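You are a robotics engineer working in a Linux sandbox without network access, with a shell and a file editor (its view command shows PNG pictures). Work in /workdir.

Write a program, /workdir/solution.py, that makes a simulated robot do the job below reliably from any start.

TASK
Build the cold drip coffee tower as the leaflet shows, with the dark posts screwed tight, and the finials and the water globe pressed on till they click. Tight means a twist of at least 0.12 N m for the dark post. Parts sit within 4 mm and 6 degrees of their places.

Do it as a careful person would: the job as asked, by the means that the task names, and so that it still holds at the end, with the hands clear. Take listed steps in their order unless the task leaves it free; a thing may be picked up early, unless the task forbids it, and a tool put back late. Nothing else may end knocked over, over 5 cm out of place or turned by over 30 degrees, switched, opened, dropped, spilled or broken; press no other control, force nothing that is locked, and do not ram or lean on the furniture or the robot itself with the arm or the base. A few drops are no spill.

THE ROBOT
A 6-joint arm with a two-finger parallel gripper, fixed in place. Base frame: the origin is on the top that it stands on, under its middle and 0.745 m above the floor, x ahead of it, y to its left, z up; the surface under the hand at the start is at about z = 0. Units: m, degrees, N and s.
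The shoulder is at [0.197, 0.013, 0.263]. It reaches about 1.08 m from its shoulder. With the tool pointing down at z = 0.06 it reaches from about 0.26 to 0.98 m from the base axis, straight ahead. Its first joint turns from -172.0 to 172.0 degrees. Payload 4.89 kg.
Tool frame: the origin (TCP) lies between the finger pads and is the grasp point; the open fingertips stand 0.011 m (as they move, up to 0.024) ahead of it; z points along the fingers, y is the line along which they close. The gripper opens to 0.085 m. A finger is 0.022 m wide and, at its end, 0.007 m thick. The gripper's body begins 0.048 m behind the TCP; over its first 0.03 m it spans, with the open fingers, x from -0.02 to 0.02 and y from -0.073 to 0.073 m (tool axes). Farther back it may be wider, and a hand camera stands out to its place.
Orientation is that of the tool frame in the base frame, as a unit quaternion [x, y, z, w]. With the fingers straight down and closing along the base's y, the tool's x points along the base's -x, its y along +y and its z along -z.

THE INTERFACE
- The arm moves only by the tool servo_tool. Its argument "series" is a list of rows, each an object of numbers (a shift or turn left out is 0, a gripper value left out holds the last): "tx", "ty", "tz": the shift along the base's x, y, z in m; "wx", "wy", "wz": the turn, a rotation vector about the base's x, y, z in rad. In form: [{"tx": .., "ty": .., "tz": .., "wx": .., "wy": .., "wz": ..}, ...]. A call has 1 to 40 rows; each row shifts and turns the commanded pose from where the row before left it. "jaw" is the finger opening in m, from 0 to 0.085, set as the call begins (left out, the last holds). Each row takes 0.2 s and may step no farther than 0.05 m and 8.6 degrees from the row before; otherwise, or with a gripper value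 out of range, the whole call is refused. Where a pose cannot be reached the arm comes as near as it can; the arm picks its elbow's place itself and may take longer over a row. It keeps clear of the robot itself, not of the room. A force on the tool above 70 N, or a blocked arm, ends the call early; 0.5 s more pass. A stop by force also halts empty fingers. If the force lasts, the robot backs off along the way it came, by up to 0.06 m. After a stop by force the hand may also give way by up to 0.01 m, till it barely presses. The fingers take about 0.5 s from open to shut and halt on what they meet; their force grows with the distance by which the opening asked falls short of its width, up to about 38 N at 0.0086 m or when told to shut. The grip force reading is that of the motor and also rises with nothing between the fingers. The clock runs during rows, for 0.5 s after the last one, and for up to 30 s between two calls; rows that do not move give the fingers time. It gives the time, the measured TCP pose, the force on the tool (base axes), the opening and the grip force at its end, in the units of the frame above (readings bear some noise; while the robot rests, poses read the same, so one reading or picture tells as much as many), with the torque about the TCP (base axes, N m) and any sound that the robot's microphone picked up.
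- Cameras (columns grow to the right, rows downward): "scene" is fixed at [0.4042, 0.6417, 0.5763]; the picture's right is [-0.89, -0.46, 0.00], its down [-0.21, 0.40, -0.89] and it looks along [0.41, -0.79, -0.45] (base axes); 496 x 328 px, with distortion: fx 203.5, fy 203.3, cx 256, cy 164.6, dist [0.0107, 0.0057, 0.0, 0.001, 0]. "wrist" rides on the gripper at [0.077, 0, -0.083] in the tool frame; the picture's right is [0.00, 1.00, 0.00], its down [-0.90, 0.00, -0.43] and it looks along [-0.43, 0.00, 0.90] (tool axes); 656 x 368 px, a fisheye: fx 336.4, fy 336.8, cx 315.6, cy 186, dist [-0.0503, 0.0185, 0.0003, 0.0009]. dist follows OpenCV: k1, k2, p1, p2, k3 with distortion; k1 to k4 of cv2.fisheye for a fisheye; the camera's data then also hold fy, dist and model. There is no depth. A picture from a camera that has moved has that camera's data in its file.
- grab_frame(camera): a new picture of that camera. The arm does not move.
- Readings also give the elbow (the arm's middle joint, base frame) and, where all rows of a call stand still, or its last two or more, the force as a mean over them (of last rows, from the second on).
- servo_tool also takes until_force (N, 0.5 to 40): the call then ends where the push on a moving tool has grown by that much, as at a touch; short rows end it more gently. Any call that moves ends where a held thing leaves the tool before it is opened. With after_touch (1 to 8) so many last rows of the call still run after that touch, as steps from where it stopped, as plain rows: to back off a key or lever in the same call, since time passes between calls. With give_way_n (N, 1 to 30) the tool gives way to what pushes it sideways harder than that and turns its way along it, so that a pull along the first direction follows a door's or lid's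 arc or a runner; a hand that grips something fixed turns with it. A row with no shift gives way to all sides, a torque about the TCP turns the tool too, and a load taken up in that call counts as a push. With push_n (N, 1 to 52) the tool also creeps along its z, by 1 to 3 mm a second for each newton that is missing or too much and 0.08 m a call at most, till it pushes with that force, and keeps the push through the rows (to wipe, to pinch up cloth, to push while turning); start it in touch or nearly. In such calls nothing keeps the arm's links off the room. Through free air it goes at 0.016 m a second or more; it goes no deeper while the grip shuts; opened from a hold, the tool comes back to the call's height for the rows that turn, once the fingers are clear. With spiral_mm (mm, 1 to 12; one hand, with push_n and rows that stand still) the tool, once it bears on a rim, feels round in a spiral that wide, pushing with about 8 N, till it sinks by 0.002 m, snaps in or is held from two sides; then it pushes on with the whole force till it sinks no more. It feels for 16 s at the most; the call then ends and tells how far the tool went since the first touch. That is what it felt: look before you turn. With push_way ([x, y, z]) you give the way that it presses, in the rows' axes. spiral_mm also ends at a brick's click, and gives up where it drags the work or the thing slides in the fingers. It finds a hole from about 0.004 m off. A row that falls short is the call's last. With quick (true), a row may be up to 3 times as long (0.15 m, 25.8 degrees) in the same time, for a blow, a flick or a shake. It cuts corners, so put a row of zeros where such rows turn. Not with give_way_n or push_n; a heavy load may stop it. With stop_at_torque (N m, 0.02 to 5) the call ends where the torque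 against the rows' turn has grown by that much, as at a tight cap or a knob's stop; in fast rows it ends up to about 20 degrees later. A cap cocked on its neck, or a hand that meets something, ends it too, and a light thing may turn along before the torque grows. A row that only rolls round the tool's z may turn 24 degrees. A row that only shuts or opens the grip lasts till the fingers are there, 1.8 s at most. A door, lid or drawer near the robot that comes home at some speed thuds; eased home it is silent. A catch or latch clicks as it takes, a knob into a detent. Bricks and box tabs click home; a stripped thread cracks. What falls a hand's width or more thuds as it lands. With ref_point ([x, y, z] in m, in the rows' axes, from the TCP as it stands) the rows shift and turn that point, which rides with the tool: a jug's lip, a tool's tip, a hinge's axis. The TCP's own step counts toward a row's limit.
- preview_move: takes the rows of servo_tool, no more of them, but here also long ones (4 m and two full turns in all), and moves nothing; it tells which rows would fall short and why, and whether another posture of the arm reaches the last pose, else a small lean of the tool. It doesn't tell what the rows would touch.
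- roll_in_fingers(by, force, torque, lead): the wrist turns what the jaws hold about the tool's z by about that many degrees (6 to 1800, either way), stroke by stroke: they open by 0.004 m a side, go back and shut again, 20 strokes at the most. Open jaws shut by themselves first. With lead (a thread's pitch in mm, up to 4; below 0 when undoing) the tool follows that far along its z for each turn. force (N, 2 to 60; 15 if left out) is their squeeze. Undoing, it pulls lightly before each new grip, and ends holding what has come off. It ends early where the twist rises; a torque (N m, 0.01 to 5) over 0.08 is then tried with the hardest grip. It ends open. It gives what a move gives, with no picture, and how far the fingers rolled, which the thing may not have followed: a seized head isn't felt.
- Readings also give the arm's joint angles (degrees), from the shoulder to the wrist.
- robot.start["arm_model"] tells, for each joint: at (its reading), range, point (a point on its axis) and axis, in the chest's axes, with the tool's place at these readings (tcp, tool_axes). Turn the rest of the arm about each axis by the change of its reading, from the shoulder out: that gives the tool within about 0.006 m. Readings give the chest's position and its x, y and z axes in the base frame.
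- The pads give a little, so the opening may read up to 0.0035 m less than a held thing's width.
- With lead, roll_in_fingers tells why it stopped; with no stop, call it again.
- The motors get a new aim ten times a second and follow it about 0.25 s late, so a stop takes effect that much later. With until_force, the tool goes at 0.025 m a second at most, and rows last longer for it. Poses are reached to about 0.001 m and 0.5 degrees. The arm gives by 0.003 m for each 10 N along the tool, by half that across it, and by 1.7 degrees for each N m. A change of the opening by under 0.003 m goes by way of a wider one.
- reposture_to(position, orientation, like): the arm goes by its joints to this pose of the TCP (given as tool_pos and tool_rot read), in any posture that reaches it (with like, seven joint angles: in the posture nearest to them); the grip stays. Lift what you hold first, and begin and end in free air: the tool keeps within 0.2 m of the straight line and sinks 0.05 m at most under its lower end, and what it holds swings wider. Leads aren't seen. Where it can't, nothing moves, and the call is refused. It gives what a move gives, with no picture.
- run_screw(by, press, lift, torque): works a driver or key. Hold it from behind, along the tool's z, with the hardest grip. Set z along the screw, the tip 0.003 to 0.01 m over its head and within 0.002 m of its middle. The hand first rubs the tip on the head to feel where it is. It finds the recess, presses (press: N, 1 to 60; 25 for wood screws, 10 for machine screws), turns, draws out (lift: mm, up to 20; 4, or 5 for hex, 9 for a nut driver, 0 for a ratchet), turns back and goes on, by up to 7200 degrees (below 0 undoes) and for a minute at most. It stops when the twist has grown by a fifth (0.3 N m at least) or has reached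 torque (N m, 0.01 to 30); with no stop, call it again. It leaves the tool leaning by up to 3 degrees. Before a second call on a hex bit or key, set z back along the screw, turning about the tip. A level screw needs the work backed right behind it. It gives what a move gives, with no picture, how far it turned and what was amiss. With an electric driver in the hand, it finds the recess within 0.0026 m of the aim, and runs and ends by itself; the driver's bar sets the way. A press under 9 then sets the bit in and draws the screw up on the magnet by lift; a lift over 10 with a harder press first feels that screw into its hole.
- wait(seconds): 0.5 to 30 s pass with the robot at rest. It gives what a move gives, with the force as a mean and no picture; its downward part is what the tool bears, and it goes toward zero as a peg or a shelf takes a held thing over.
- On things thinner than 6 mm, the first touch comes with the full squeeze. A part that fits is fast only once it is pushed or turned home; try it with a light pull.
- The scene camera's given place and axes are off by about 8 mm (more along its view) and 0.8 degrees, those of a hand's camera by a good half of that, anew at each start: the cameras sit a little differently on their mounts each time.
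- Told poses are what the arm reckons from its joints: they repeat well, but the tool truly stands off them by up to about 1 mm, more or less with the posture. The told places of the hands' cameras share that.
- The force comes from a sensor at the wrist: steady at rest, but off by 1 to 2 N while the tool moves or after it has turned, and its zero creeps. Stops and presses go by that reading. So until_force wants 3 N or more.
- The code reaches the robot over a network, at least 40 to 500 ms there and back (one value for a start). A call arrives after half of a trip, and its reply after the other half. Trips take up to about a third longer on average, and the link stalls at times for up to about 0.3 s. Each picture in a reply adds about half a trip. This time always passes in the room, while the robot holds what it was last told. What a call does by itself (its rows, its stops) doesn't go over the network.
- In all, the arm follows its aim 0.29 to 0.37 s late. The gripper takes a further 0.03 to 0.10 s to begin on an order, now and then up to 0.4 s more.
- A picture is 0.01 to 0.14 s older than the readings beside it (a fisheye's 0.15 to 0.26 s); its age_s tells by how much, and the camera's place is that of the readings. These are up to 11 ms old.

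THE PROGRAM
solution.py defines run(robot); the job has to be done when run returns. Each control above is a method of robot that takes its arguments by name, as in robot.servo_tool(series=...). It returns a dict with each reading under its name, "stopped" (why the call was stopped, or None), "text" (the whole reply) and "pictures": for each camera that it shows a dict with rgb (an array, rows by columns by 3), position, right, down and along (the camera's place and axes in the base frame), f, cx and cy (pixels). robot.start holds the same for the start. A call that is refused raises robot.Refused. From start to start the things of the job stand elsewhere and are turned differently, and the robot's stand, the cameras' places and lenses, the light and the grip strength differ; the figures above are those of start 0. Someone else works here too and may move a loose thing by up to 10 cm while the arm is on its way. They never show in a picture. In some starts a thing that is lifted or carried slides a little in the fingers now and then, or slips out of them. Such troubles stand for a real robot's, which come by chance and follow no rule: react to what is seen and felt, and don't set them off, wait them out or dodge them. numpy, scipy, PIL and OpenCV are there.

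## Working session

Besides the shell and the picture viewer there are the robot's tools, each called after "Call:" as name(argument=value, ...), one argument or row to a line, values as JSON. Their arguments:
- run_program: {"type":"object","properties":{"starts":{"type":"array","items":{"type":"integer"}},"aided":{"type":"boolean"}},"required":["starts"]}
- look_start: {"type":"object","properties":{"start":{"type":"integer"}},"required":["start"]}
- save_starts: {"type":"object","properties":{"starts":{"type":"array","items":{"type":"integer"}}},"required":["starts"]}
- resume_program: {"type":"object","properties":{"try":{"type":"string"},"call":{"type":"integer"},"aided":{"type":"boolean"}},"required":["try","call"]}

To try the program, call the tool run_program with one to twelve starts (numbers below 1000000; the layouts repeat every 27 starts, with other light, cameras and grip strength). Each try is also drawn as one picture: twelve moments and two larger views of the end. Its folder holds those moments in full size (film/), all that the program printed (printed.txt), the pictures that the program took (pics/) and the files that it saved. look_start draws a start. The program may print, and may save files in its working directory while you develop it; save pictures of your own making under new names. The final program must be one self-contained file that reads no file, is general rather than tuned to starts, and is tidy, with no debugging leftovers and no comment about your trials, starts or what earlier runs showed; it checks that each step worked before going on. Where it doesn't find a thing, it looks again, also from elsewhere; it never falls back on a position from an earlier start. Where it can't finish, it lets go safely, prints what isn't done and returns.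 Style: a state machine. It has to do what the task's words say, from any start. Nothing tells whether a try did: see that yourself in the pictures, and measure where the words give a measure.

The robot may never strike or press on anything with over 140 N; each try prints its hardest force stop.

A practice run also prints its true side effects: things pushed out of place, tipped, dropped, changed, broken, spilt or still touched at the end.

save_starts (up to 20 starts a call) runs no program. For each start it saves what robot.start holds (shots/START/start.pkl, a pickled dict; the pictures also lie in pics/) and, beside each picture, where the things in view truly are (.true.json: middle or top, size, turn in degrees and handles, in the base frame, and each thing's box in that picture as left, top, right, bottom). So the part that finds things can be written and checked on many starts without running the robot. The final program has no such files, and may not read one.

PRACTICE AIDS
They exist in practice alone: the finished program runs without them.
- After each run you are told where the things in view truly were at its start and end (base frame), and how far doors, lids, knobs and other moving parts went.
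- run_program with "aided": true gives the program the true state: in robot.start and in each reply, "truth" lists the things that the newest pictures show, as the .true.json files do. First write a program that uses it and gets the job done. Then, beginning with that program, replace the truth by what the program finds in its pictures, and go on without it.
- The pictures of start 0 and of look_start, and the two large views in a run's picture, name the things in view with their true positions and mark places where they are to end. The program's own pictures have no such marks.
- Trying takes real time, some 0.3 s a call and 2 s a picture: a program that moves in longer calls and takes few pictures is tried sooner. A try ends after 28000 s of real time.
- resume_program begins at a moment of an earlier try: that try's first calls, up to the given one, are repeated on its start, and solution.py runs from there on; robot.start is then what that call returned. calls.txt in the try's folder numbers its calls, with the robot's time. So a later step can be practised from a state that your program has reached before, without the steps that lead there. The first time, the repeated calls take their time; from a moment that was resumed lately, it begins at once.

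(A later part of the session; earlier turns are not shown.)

```bash
cd /workdir && ls && wc -l src/* && cat build.sh
```

```text
ba0.py
build.sh
cal0.npy
cals.pkl
cam.py
dev.py
drop.py
e1.py
e2.py
e3.py
e4.py
ed.py
keep
kin.py
lay.py
lib0.py
lib1.py
mk.sh
mont.py
ortho0.py
pics
pk.py
prof.py
reach.py
resume.sh
room.py
runs
shots
sm.py
snap.py
solution.py
src
start0
t1.py
t10.py
t11.py
t12.py
t13.py
t14.py
t15.py
t16.py
t17.py
t18.py
t19.py
t2.py
t20.py
t21.py
t22.py
t23.py
t24.py
t25.py
t26.py
t27.py
t28.py
t29.py
t3.py
t4.py
t5.py
t6.py
t7.py
t8.py
t9.py
tl.py
tp.py
truth.py
tune.py
vw.py
  345 src/a_geometry.py
  273 src/b_vision.py
  247 src/c_finding.py
  550 src/d_planning.py
   85 src/e_arm.py
  394 src/f_job.py
  110 src/x_debug.py
 2004 total
#!/bin/bash
# ./build.sh [final]
cd /workdir
if [ "$1" = final ]; then cat src/[a-w]_*.py > solution.py; else cat src/[a-x]_*.py $1 > solution.py; fi
python -c "import ast;ast.parse(open('solution.py').read())" && wc -l solution.py
```

```bash
cd /workdir && cat src/a_geometry.py src/d_planning.py
```

```text
"""Builds the cold drip coffee tower with a six-joint arm and its wrist camera."""
import itertools
import re
from dataclasses import dataclass
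from enum import Enum, auto

import cv2
import numpy as np
from scipy.optimize import least_squares
from scipy.sparse.csgraph import dijkstra
from scipy.spatial.transform import Rotation

MM = 0.001
UP = np.array([0.0, 0.0, 1.0])


# ---------------------------------------------------------------- geometry

def polar(degrees, length=1.0):
    """The level vector (or vectors) of that heading and length."""
    angle = np.radians(degrees)
    return np.stack([length * np.cos(angle), length * np.sin(angle), 0 * angle * length], -1)


def heading(vector):
    return np.degrees(np.arctan2(vector[..., 1], vector[..., 0]))


def wrap(degrees, period=360.0):
    return (degrees + period / 2) % period - period / 2


def unit(vector):
    return vector / (np.linalg.norm(vector, axis=-1, keepdims=True) + 1e-12)


def turn(axes, degrees):
    return Rotation.from_euler(axes, degrees, degrees=True).as_matrix()


class Pose:
    """A place p and a rotation matrix R."""

    def __init__(self, p=(0, 0, 0), R=np.eye(3)):
        self.p = np.array(p, float)
        self.R = R

    def __matmul__(self, other):
        return Pose(self(other.p), self.R @ other.R)

    def __call__(self, points):
        return np.asarray(points) @ self.R.T + self.p

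    def local(self, points):
        return (np.asarray(points) - self.p) @ self.R

    def inverse(self):
        return Pose(-self.p @ self.R, self.R.T)

    def shifted(self, shift):
        return Pose(self.p + shift, self.R)

    def twisted(self, twist, pivot):
        """Shifted by twist[:3] and turned by twist[3:] about the pivot."""
        R = Rotation.from_rotvec(twist[3:]).as_matrix()
        return Pose(pivot + R @ (self.p - pivot) + twist[:3], R @ self.R)

    def twist_to(self, goal):
        return np.r_[goal.p - self.p, Rotation.from_matrix(goal.R @ self.R.T).as_rotvec()]

    @property
    def yaw(self):
        return wrap(heading(self.R[:, 1]) - 90)

    @property
    def lean(self):
        return np.degrees(np.arccos(np.clip(self.R[2, 2], -1, 1)))


def standing(place, yaw=0.0):
    return Pose(place, turn('z', yaw))


def leaning(place, yaw, lean):
    """A pose whose z leans from the vertical toward that heading, and whose y stays level."""
    return Pose(place, turn('ZY', [yaw, lean]))


def ray_hits(points, eye, cylinders):
    """Which points are hidden from the eye by upright cylinders (x, y, radius, bottom, top)."""
    x, y, radius, bottom, top = (column[:, None] for column in np.asarray(cylinders).T)
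    way = eye - points + 1e-9
    dx, dy = points[:, 0] - x, points[:, 1] - y
    square = way[:, 0] ** 2 + way[:, 1] ** 2
    middle = -(dx * way[:, 0] + dy * way[:, 1]) / square
    spread = middle ** 2 - (dx ** 2 + dy ** 2 - radius ** 2) / square
    half = np.sqrt(np.maximum(spread, 0))
    low, high = (bottom - points[:, 2]) / way[:, 2], (top - points[:, 2]) / way[:, 2]
    enter = np.maximum(np.maximum(middle - half, np.minimum(low, high)), 0)
    leave = np.minimum(np.minimum(middle + half, np.maximum(low, high)), 1)
    return (leave > enter).any(0)


# ---------------------------------------------------------------- shapes
# An edge sample is a row of: point, tangent, the normals of the two faces that meet there, and
# whether the edge shows even where it is not on the outline. Sizes are given in mm.

def edge_rows(points, tangents, normal_a, normal_b, shows):
    columns = np.broadcast_arrays(points * MM, tangents, normal_a, normal_b)
    rows = np.concatenate(columns, -1).reshape(-1, 12)
    return np.c_[rows, np.full(len(rows), shows)]


def round_of(radius):
    """Outward and tangent directions at even steps round a circle."""
    angles = np.linspace(0, 360, int(np.clip(4 * radius, 20, 180)), endpoint=False)
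    return polar(angles), polar(angles + 90)


def rim(radius, height, at=(0, 0, 0), facing=UP):
    """A circle that shows on a surface: a crease, a lip or a change of colour."""
    out, along = round_of(radius)
    return edge_rows(radius * out + height * UP + at, along, facing, facing, True)


def turned(profile, at=(0, 0, 0)):
    """Edge samples of a solid of revolution; the profile holds (radius, height), from below."""
    corners = np.array([(0, profile[0][1]), *profile, (0, profile[-1][1])], float)
    steps = np.diff(corners, axis=0)
    normals = unit(steps[:, ::-1] * [1, -1])
    rows = []
    for (radius, height), before, after in zip(corners[1:-1], normals, normals[1:]):
        if before[0] * after[1] - before[1] * after[0] > 0:
            out, along = round_of(radius)
            rows.append(edge_rows(radius * out + height * UP + at, along,
                                  before[0] * out + before[1] * UP,
                                  after[0] * out + after[1] * UP, False))
    angles = np.arange(0.0, 360, 5)
    for start, step, normal in zip(corners, steps, normals):
        count = int(abs(step[1]) / 1.5)
        for radius, height in start + np.outer((np.arange(count) + 0.5) / max(count, 1), step):
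            rows.append(edge_rows(polar(angles, radius) + height * UP + at,
                                  unit(polar(angles, step[0]) + step[1] * UP),
                                  polar(angles - 2.5, normal[0]) + normal[1] * UP,
                                  polar(angles + 2.5, normal[0]) + normal[1] * UP, False))
    return np.vstack(rows)


def slab(outline, thickness):
    """Edge samples of a flat plate; the outline runs anticlockwise in short steps."""
    along = unit(np.roll(outline, -1, 0) - np.roll(outline, 1, 0))
    out = np.cross(along, UP)
    return np.vstack([edge_rows(outline + thickness * UP, along, UP, out, False),
                      edge_rows(outline, along, out, -UP, False)])


class Shape:
    """Edges to see a thing by, a hull of cylinders to keep clear of, and its profile."""

    def __init__(self, hull, profile=None, edges=(), clear=False, symmetry=0):
        self.hull = np.array(hull, float) * MM
        self.edges = np.vstack([*edges, *([turned(profile)] if profile else [])])
        self.clear = clear
        self.symmetry = symmetry
        self.height = self.hull[:, 4].max()
        self.radius = (np.hypot(*self.hull[:, :2].T) + self.hull[:, 2]).max()
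        self.core = [np.array([0, 0, min(r0, r1) - 0.5, z0 + 0.2, z1 - 0.2]) * MM
                     for (r0, z0), (r1, z1) in zip(profile or [], (profile or [])[1:])
                     if z1 - z0 > 0.5 and min(r0, r1) > 1]

    def contour(self, eye):
        """The points and tangents of the edges that show from the eye (all in own axes)."""
        sight = eye - self.edges[:, :3]
        a = np.einsum('ij,ij->i', sight, self.edges[:, 6:9]) > 0
        b = np.einsum('ij,ij->i', sight, self.edges[:, 9:12]) > 0
        marked = self.edges[:, 12] > 0
        seen = self.edges[(a != b) | marked & (a | self.clear)]
        if self.core:
            seen = seen[~ray_hits(seen[:, :3], eye, self.core) | (seen[:, 12] > 0) & self.clear]
        return seen[:, :3], seen[:, 3:6]


def stack(*layers):
    """A hull of coaxial cylinders from (radius, top) pairs."""
    bottoms = [0] + [top for _, top in layers]
    return [(0, 0, radius, bottom, top) for (radius, top), bottom in zip(layers, bottoms)]


POST_CIRCLE = 64
THREAD_DEPTH = 4 * MM
CORNERS = (0.0, 120.0, 240.0)
PEGS = list(itertools.product((-60, 0, 60), (-30, 30)))


def three_armed_plate(hole):
    hub, half = 33.5, 12.8
    side = np.c_[np.arange(np.sqrt(hub ** 2 - half ** 2), POST_CIRCLE, 1.5)] * [1, 0, 0]
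    root = np.degrees(np.arcsin(half / hub))
    arm = np.vstack([side - [0, half, 0],
                     polar(np.linspace(-90, 90, 27), half) + [POST_CIRCLE, 0, 0],
                     side[::-1] + [0, half, 0],
                     polar(np.linspace(root, 120 - root, 30)[1:-1], hub)])
    outline = np.vstack([arm @ turn('z', corner).T for corner in CORNERS])
    holes = [rim(4.6, 10, polar(corner, POST_CIRCLE)) for corner in CORNERS]
    hull = [(*polar(corner, reach)[:2], half + 1, 0, 10)
            for corner in CORNERS for reach in (38, 51, POST_CIRCLE)]
    return Shape(hull + stack((hub, 10)), edges=[slab(outline, 10), rim(hole, 10), *holes],
                 symmetry=120)


def traced(corners):
    """Points all round a polygon."""
    return np.vstack([np.linspace(a, b, 50, endpoint=False) for a, b in zip(corners, np.roll(corners, -1, 0))])


def post_rack(length=166, width=105):
    outline = traced(np.array([(-1, -1, 0), (1, -1, 0), (1, 1, 0), (-1, 1, 0)]) * [length / 2, width / 2, 0])
    hull = [(x, 0, 53, 0, 20) for x in (-30, 0, 30)]
    hull += [(x, y, radius, 0, top) for x, y in PEGS for radius, top in ((26, 20), (4, 36))]
    return Shape(hull, edges=[slab(outline, 20)], symmetry=180)


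def leaflet_board():
    """The outline of the leaflet's face, which leans back by 30 degrees."""
    corners = np.array([(-2.7, -210, 4.6), (-2.7, 210, 4.6), (-153, 210, 265.5), (-153, -210, 265.5)])
    outline = traced(corners)
    along, facing = unit(np.roll(outline, -1, 0) - outline), turn('y', 60) @ UP
    return Shape(stack((260, 266)), edges=[edge_rows(outline, along, facing, facing, True)])


def base_studs():
    spots = [polar(corner, POST_CIRCLE) for corner in CORNERS]
    return Shape([(x, y, 3, 24, 35) for x, y, _ in spots],
                 edges=[turned([(2.6, 24), (2.6, 33), (2, 35)], spot) for spot in spots], symmetry=120)


SHAPES = {
    'base': Shape(stack((88, 24), (41, 27)), [(85.5, 0), (88, 6.5), (88, 20), (84, 24)],
                  [rim(38.2, 26.8), rim(41.2, 28.8)]),
    'studs': base_studs(),
    'rack': post_rack(),
    'board': leaflet_board(),
    'pedestal': Shape(stack((90, 330)), [(90, 0), (90, 330)]),
    'block': Shape(stack((26, 34)), [(26, 0), (26, 33.5)], [rim(8.2, 33.5)]),
    'dark post': Shape(stack((11.5, 92), (4, 118)),
                       [(11.2, 0), (11.1, 18), (10.2, 24), (11, 48), (10.1, 76), (11.1, 82), (11.1, 92),
                        (4, 92), (4, 117), (3.3, 118)]),
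    'pale post': Shape(stack((9.5, 104), (4, 124)),
                       [(9.1, 0), (9.1, 20), (8.4, 26), (9.1, 52), (8.3, 88), (9.2, 94), (9.2, 104),
                        (4, 104), (4, 123), (3.3, 124)]),
    'carafe': Shape(stack((37, 52), (24, 82)),
                    [(34.8, 0), (36.8, 4), (36.8, 39), (21, 60), (22.7, 60), (22.7, 74.5), (22.5, 82)],
                    [rim(22.7, 74.5), rim(22.5, 82)], clear=True),
    'ring plate': three_armed_plate(18.7),
    'glass': Shape(stack((26, 70)), [(18, 0), (18, 8), (26.2, 8), (26, 70)], [rim(26, 70)], clear=True),
    'filter': Shape(stack((22, 5), (5, 49)),
                    [(22, 4), (22, 4.8), (2.5, 4.8), (2.5, 35.2), (4.8, 35.2), (4.8, 46.5), (2.5, 49)]),
    'dish': Shape(stack((27, 17)), edges=[rim(27.2, 16.8), rim(20.8, 16.8)]),
    'valve plate': three_armed_plate(8),
    'finial': Shape(stack((9, 25)), [(8.8, 0), (8.8, 12.8), (7.4, 18), (4.5, 22), (1, 25)]),
    'valve': Shape(stack((7.5, 29), (14, 39), (8, 52)),
                   [(1.5, 0), (4.5, 9), (4.7, 12), (7.1, 16), (7.1, 30), (13.7, 30), (13.7, 39), (7.5, 39),
                    (8.5, 44), (6.5, 52)]),
    'globe': Shape(stack((20, 13), (42, 62), (26, 79)),
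                   [(20, 0), (20, 13.2), (35, 22), (41.3, 37), (40, 48.2), (26, 62.5), (26.4, 79)],
                   [rim(26.4, 79)], clear=True),
    'lid': Shape(stack((28, 14), (9, 31)),
                 [(21, 0), (21, 6.7), (28, 6.7), (28, 9), (4.7, 14), (4.7, 20.5), (8.7, 20.5), (8.7, 27),
                  (6.2, 31)]),
}


@dataclass(eq=False)
class Thing:
    kind: str
    pose: Pose
    score: float = 1.0

    @property
    def shape(self):
        return SHAPES[self.kind]

    @property
    def middle(self):
        return self.pose(UP * self.shape.height / 2)

    @property
    def top(self):
        return self.pose(UP * self.shape.height)

    @property
    def extent(self):
        return np.hypot(self.shape.radius, self.shape.height / 2)

    @property
    def lying(self):
        return self.pose.lean > 1

    def at(self, pose):
        return Thing(self.kind, pose)

    def distance(self, points):
        """The signed distance of points from the hull."""
        local = self.pose.local(points)[..., None, :]
        x, y, radius, bottom, top = self.shape.hull.T
        across = np.hypot(local[..., 0] - x, local[..., 1] - y) - radius
        along = np.maximum(bottom - local[..., 2], local[..., 2] - top)
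        outside = np.hypot(np.maximum(across, 0), np.maximum(along, 0))
        return (outside + np.minimum(np.maximum(across, along), 0)).min(-1)


def box_distance(points, low, high):
    """The signed distance of points from the box between two corners."""
    beyond = np.maximum(low - points, points - high)
    return np.linalg.norm(np.maximum(beyond, 0), axis=-1) + np.minimum(beyond.max(-1), 0)


class Leaflet:
    """The leaflet on its prop, and the room's pillar, which stands somewhere behind it.

    Its pose is the middle of its front foot, with x to the front.
    """
    kind, extent = 'leaflet', 0.7
    HALF_WIDTH, HEIGHT, SETBACK = 0.21, 0.2655, 0.153

    def __init__(self, pose):
        self.pose = pose
        self.middle = pose((-0.2, 0, 0.4))

    def distance(self, points):
        local = self.pose.local(points)
        x, y, z = np.moveaxis(local, -1, 0)
        slope = np.arctan2(self.HEIGHT, self.SETBACK)
        faces = (np.abs(x + self.SETBACK) - self.SETBACK) * np.sin(slope) + z * np.cos(slope)
        tent = np.max([faces, np.abs(y) - self.HALF_WIDTH, z - self.HEIGHT], axis=0) - 0.002
        return np.minimum(tent, box_distance(local, (-0.33, -0.13, 0), (-0.22, 0.13, 1.2)))


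class Mounting:
    """The robot's own mounting plate, and the mast on it, from which the arm keeps well away."""
    middle, extent = np.array([0, -0.05, 0.4]), 0.6

    def distance(self, points):
        return np.minimum(box_distance(points, (-0.11, -0.21, 0), (0.157, 0.137, 0.1)),
                          box_distance(points, (-0.15, -0.23, 0), (-0.03, -0.11, 1.2)))


# ---------------------------------------------------------------- keeping clear

SHOULDER = np.array([0.06, 0.0, 0.263])
UPPER_ARM, FOREARM = 0.425, 0.392
PEDESTAL = Thing('pedestal', standing(SHOULDER * [1, 1, 0]))


def attitude(yaw, tilt=0.0):
    """The tool's axes with the fingers down, then tilted forward along the yaw."""
    return turn('ZY', [yaw, -tilt]) @ np.diag([-1.0, 1.0, -1.0])


def posture(places, axes):
    """For tool poses: the centres of balls along the arm, the last joint's angle, and which are in reach."""
    wrist3 = places - 0.242 * axes[:, :, 2]
    radius = np.hypot(*(wrist3 - SHOULDER)[:, :2].T)
    swing = heading(wrist3 - SHOULDER) - np.degrees(np.arcsin(np.minimum(0.134 / radius, 1)))
    left = polar(swing + 90)
    onward = unit(np.cross(axes[:, :, 2], left))
    span = wrist3 - 0.1 * onward - 0.134 * left - SHOULDER
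< truncated lines 368-618 >
...Stand:
    """A pose of the tool at a part, and how good it is."""
    tool: Pose
    merit: float


def best_stand(part, grasp, body, rise, touching=()):
    """The best turn of a grasp round a part, with room to come and go from that far above; or None."""
    turns = [0] if part.lying else np.arange(0, 360, part.shape.symmetry or 10)
    tools = [part.pose @ standing((0, 0, 0), angle) @ grasp.hand for angle in turns]
    room = body.clearance(tools + [tool.shifted(rise * UP) for tool in tools], touching).reshape(2, -1).min(0)
    roll = posture(np.array([tool.p for tool in tools]), np.array([tool.R for tool in tools]))[1]
    merits = np.where(room >= 0, 80 * np.minimum(room, 0.007) + 15 * np.minimum(room, 0.03) - 0.4 * np.abs(roll) / 180, -np.inf)
    return Stand(tools[merits.argmax()], merits.max()) if room.max() >= 0 else None


def hover_height(kind):
    """How far above its grasp the open hand is clear of a part, and sees it well."""
    return max(SHAPES[kind].height - PARTS[kind].low * MM + 0.022, 0.05)


@dataclass
class Transfer:
    """A part, how to grip it, and the spot where it is to be put down (None: in the tower)."""
    thing: Thing
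    grasp: Grasp
    merit: float
    spot: Pose = None


class World:
    """What is known of the table: the base and the steps done on it, loose parts, and other things."""
    LOOK_GAP = 0.022
    ABSENT = 0.25

    def __init__(self):
        self.leaflet = None
        self.base = None
        self.done = 0
        self.loose = []
        self.unsure = []
        self.snags = []
        self.others = []
        self.ground = None
        self.clutter = None
        self.first_clutter = None

    def seat(self, step):
        kind, pose = STEPS[step]
        return Thing(kind, self.base.pose @ pose)

    def tower(self, steps=None):
        if self.base is None:
            return []
        built = [self.seat(step) for step in range(self.done if steps is None else steps)]
        built = [thing.at(thing.pose.shifted(-THREAD_DEPTH * UP)) if thing.kind == 'dark post' else thing
                 for thing in built]
        return [self.base, Thing('studs', self.base.pose), *built]

    def things(self, but=None):
        return [thing for thing in self.tower() + self.loose + self.others if thing is not but]

    def things_at(self, step, but):
        """The things that will be about when that step is due."""
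        later = {kind for kind, _ in STEPS[step:]}
        return (self.tower(step) + self.others
                + [thing for thing in self.loose if thing.kind in later and thing is not but])

    def follow_tower(self, views, spread=2):
        """Corrects the base's pose by the tower's solid parts; returns whether they showed there."""
        tower = self.tower()
        found = fit([thing for thing in tower if not thing.shape.clear], views,
                    freedoms(x=spread, y=spread, rz=spread), tower + self.loose, self.base.pose.p)
        if found.score > 0.35:
            self.base.pose = found.motion @ self.base.pose
        return found.score > 0.35

    def find_seat(self, view, held):
        """The pose of the seat that is due, by the parts it lies on; None if the tower isn't there."""
        self.loose.append(held)
        shown = self.follow_tower([view])
        self.loose.remove(held)
        seat, things = self.seat(self.done), self.tower() + [held]
        mates = [thing for thing in things if thing.kind == PARTS[seat.kind].mate]
        mates = [mate for mate in mates if mate.distance(seat.pose.p) < 0.003] or mates
        twists = freedoms(x=0.7, y=0.7, **({'rz': 0.7} if len(mates) > 1 or mates[0].shape.symmetry else {}))
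        return fit(mates, [view], twists, things, seat.pose.p).motion @ seat.pose if shown else None

    def find_tower(self, chart):
        """Looks for the tower all over the table, at every turn; returns whether it showed."""
        base = max(chart.upright('base', 1, []), key=lambda thing: thing.score, default=None)
        if base is None or base.score < 0.55:
            return False
        trials = []
        for yaw in range(0, 360 if self.done else 120, 8):
            self.base = base.at(standing(base.pose.p, yaw))
            tower = self.tower()
            marks = [thing for thing in tower if thing.kind in ('studs', 'dark post', 'pale post', 'finial')]
            found = fit(marks, chart.views, freedoms(x=0.5, y=0.5, rz=2), tower, base.pose.p)
            trials.append((found.score, found.motion @ self.base.pose))
        score, self.base.pose = max(trials, key=lambda trial: trial[0])
        return score > 0.3

    def gone(self, view, held=()):
        """The loose parts that should show well in a view but don't."""
        things = self.things() + list(held)
        near = [thing for thing in self.loose if np.linalg.norm(thing.middle - view.camera.p) < 0.45]
        fits = [(thing, locate(thing, [view], things, 2)) for thing in near]
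        return [thing for thing, found in fits if found.score < self.ABSENT
                and found.points > 0.6 * len(thing.shape.contour(thing.pose.local(view.camera.p))[0])]

    def top_shows(self, views):
        """Whether the part that was mounted last is seen in its seat."""
        tower = self.tower()
        solid = [thing for thing in tower if not thing.shape.clear]
        found = fit(tower[-1:], views, freedoms(x=1, y=1, z=1), solid)
        return found.score > self.ABSENT

    def update(self, views, load, site):
        """Finds the tower, the parts still needed and whatever else is about; returns the kinds not found.

        With the site of a mishap, parts may also have tumbled, and those found anew count as unsure.
        """
        chart = Chart(views)
        if not self.follow_tower(views, 3) and not self.find_tower(chart):
            return ['base']
        if self.done and not load and not self.top_shows(views):
            self.done -= 1
        known, before = self.tower() + [self.leaflet], self.things()
        wanted = [kind for kind, _ in STEPS[self.done:]] + ['rack', 'block']
        if load:
            wanted.remove(load.kind)
        found, fresh = [], []
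        for thing in self.loose + self.others:
            if thing.kind in wanted and thing not in self.unsure:
                again = locate(thing, views, before, 2)
                if again.score > self.ABSENT + 0.08 or not again.points:
                    found.append(thing.at(again.motion @ thing.pose))
                    wanted.remove(thing.kind)
        large = [kind for kind in wanted if SHAPES[kind].symmetry or kind == 'block']
        for kinds in (large, [kind for kind in wanted if kind not in large]):
            for thing in chart.choose(kinds, known + found + fresh, site, self.first_clutter):
                fresh.append(thing)
                wanted.remove(thing.kind)
        self.ground, self.clutter = chart.ground(known + found + fresh)
        self.loose = [thing for thing in found + fresh if thing.kind in PARTS]
        self.others = [self.leaflet, self.clutter] + [thing for thing in found + fresh if thing.kind not in PARTS]
        if site is None:
            self.first_clutter = self.clutter
        else:
            self.unsure = [thing for thing in fresh if thing.kind in MARKS]
        return wanted

    def close_up_poses(self, site, body, lowest):
        """Up to four poses, far apart, from which the camera has a clear view of a site."""
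        axes = [attitude(yaw, tilt) for yaw in range(0, 360, 30) for tilt in (-15, 0, 12)]
        poses = [Pose(site - R @ CAMERA_MOUNT((0, 0, back)), R) for R in axes for back in (0.24, 0.31)]
        eyes = np.array([pose(CAMERA_MOUNT.p) for pose in poses])
        sights = site + (eyes - site)[:, None] * np.linspace(0.2, 1, 30)[:, None]
        hidden = support(sights, self.tower() + [self.leaflet]).min(1) < 0.01
        merits = np.where(body.clearance(poses, floor=lowest) > 0.015, -0.1 * hidden, -np.inf)
        merits -= np.linalg.norm(eyes - site, axis=1)
        apart, chosen = np.full(len(poses), 0.15), []
        while len(chosen) < 4 and np.isfinite(merits.max()):
            best = np.argmax(merits + 2 * apart)
            chosen.append(poses[best])
            apart = np.minimum(apart, np.linalg.norm(eyes - eyes[best], axis=1))
            merits[apart < 0.04] = -np.inf
        return sorted(chosen, key=lambda pose: wrap(pose.yaw - heading(pose.p - SHOULDER)))

    def pick_stand(self, thing, grasp, things):
        return best_stand(thing, grasp, Body(things, self.snags, grasp.opening), hover_height(thing.kind))

    def seat_stand(self, step, grasp, things):
        seat = self.seat(step)
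        part = PARTS[seat.kind]
        mates = [thing for thing in things if thing.distance(thing_balls(seat)[:, :3]).min() < 0.006]
        rise = max(part.entry * MM + self.LOOK_GAP, hover_height(seat.kind))
        return best_stand(seat, grasp, Body(things, self.snags, grasp.width + 0.012), rise, mates)

    def mounting(self, thing, step, things):
        """The best way to take a part from where it is to its seat, or None."""
        best = None
        for grasp in grasps(thing, 'mount'):
            if best and best.merit > 2 - grasp.cost:
                break
            pick = self.pick_stand(thing, grasp, things)
            place = pick and self.seat_stand(step, grasp, things)
            if place and (best is None or pick.merit + place.merit - grasp.cost > best.merit):
                best = Transfer(thing, grasp, pick.merit + place.merit - grasp.cost)
        return best

    def free_spots(self, thing, lying=False):
        """Poses on the table where a part would have room, upright or on its side, the handiest first."""
        cells = np.array(list(itertools.product(np.arange(0.24, 0.9, 0.015), np.arange(-0.5, 0.45, 0.015), [0])))
        cells = cells[(np.abs(np.linalg.norm(cells - PEDESTAL.pose.p, axis=1) - 0.6) < 0.26)
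                      & (Chart.at(self.ground, cells) > 0.025)]
        lean = 0 if not lying else thing.pose.lean if thing.lying and 'post' not in thing.kind else 90
        balls = np.array([(x, y, z, radius) for x, y, radius, bottom, top in thing.shape.hull
                          for z in np.linspace(bottom, top, 3 if lying else 1)])
        spots = []
        for yaw in range(0, 360, 45) if lying else range(0, thing.shape.symmetry or 1, 20):
            rest = leaning((0, 0, 0), yaw, lean)
            rest = rest.shifted(-lying * rest(thing.shape.edges[:, :3])[:, 2].min() * UP)
            points = cells[:, None] + rest(balls[:, :3]) * [1, 1, 0] + 0.008 * UP
            room = np.min([other.distance(points) for other in self.things(thing)], axis=0)
            room = (np.minimum(room, Chart.at(self.ground, points) + 0.01) - balls[:, 3]).min(1)
            way = np.linalg.norm(cells - thing.pose.p, axis=1) + np.linalg.norm(cells - self.base.pose.p, axis=1)
            spots += [(length - 12 * min(gap, 0.05), rest.shifted(cell))
                      for length, gap, cell in zip(way, room, cells) if gap > 0.025]
        chosen = []
        for _, pose in sorted(spots, key=lambda spot: spot[0]):
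            if all(np.linalg.norm(pose.p - other.p) > 0.04 or abs(pose.yaw - other.yaw) > 25 for other in chosen):
                chosen.append(pose)
                yield pose

    def picks(self, thing, purpose, things, most=None):
        """The ways to take a part up, the best first."""
        stands = [(self.pick_stand(thing, grasp, things), grasp) for grasp in grasps(thing, purpose)[:most]]
        ways = [Transfer(thing, grasp, stand.merit - grasp.cost) for stand, grasp in stands if stand]
        return sorted(ways, key=lambda way: -way.merit)

    def shifting(self, thing, step):
        """A way to move a part now to a spot from which it can be mounted in its turn, or None.

        A lying part is laid where it is handier if it can't be stood up at once; so is the valve,
        which hardly stands on its tip.
        """
        now, then = self.things(thing), self.things_at(step, thing)
        purposes = ['stand'] if not thing.lying else ['lay', 'stand'] if thing.kind == 'valve' else ['stand', 'lay']
        for purpose in purposes:
            picks, best = self.picks(thing, purpose, now)[:5], None
            for spot in itertools.islice(self.free_spots(thing, purpose == 'lay'), 50 if picks else 0):
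                there = thing.at(spot)
                later = self.mounting(there, step, then)
                if purpose == 'lay' and not later and thing.kind != 'valve':
                    later = next(iter(self.picks(there, 'stand', now, 8)), None)
                for pick in picks if later else ():
                    put = self.pick_stand(there, pick.grasp, now)
                    if put and (best is None or pick.merit + put.merit + later.merit > best.merit + 0.15):
                        best = Transfer(thing, pick.grasp, pick.merit + put.merit + later.merit, spot)
            if best:
                return best
        return None

    def parking(self, held, grasp):
        """A spot where a held part can be put down, if possible one to mount it from; or None."""
        things = self.things()
        for lying in (False, True)[:1 + (held.kind in MARKS)]:
            spots = [spot for spot in itertools.islice(self.free_spots(held, lying), 30)
                     if self.pick_stand(held.at(spot), grasp, things)]
            handy = (spot for spot in spots if self.mounting(held.at(spot), self.done, things))
            if spots:
                return next(handy, spots[0])
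        return None

    def next_transfer(self):
        """First fetches parts that couldn't be mounted from where they are; else does the step that is due.

        If its part can't be mounted as it is, that part or one that is in its way is shifted.
        """
        last_steps = {kind: step for step, (kind, _) in enumerate(STEPS) if step >= self.done}
        due = STEPS[self.done][0]
        for thing in self.loose:
            step = last_steps[thing.kind]
            then = [other for other in self.things_at(step, thing) if other.kind != thing.kind or other not in self.loose]
            if thing.kind != due and not self.mounting(thing, step, then):
                shift = self.shifting(thing, step)
                if shift:
                    return shift
        ready = [thing for thing in self.loose if thing.kind == due]
        ways = [self.mounting(thing, self.done, self.things(thing)) for thing in ready]
        if any(ways):
            return max(filter(None, ways), key=lambda way: way.merit - np.linalg.norm(way.thing.pose.p))
        in_the_way = [other for other in self.loose if other.kind != due
                      and any(other.distance(thing_balls(thing)[:, :3]).min() < 0.05 for thing in ready)]
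        shifts = (self.shifting(thing, last_steps[thing.kind]) for thing in ready + in_the_way)
        return next(filter(None, shifts), None)
```

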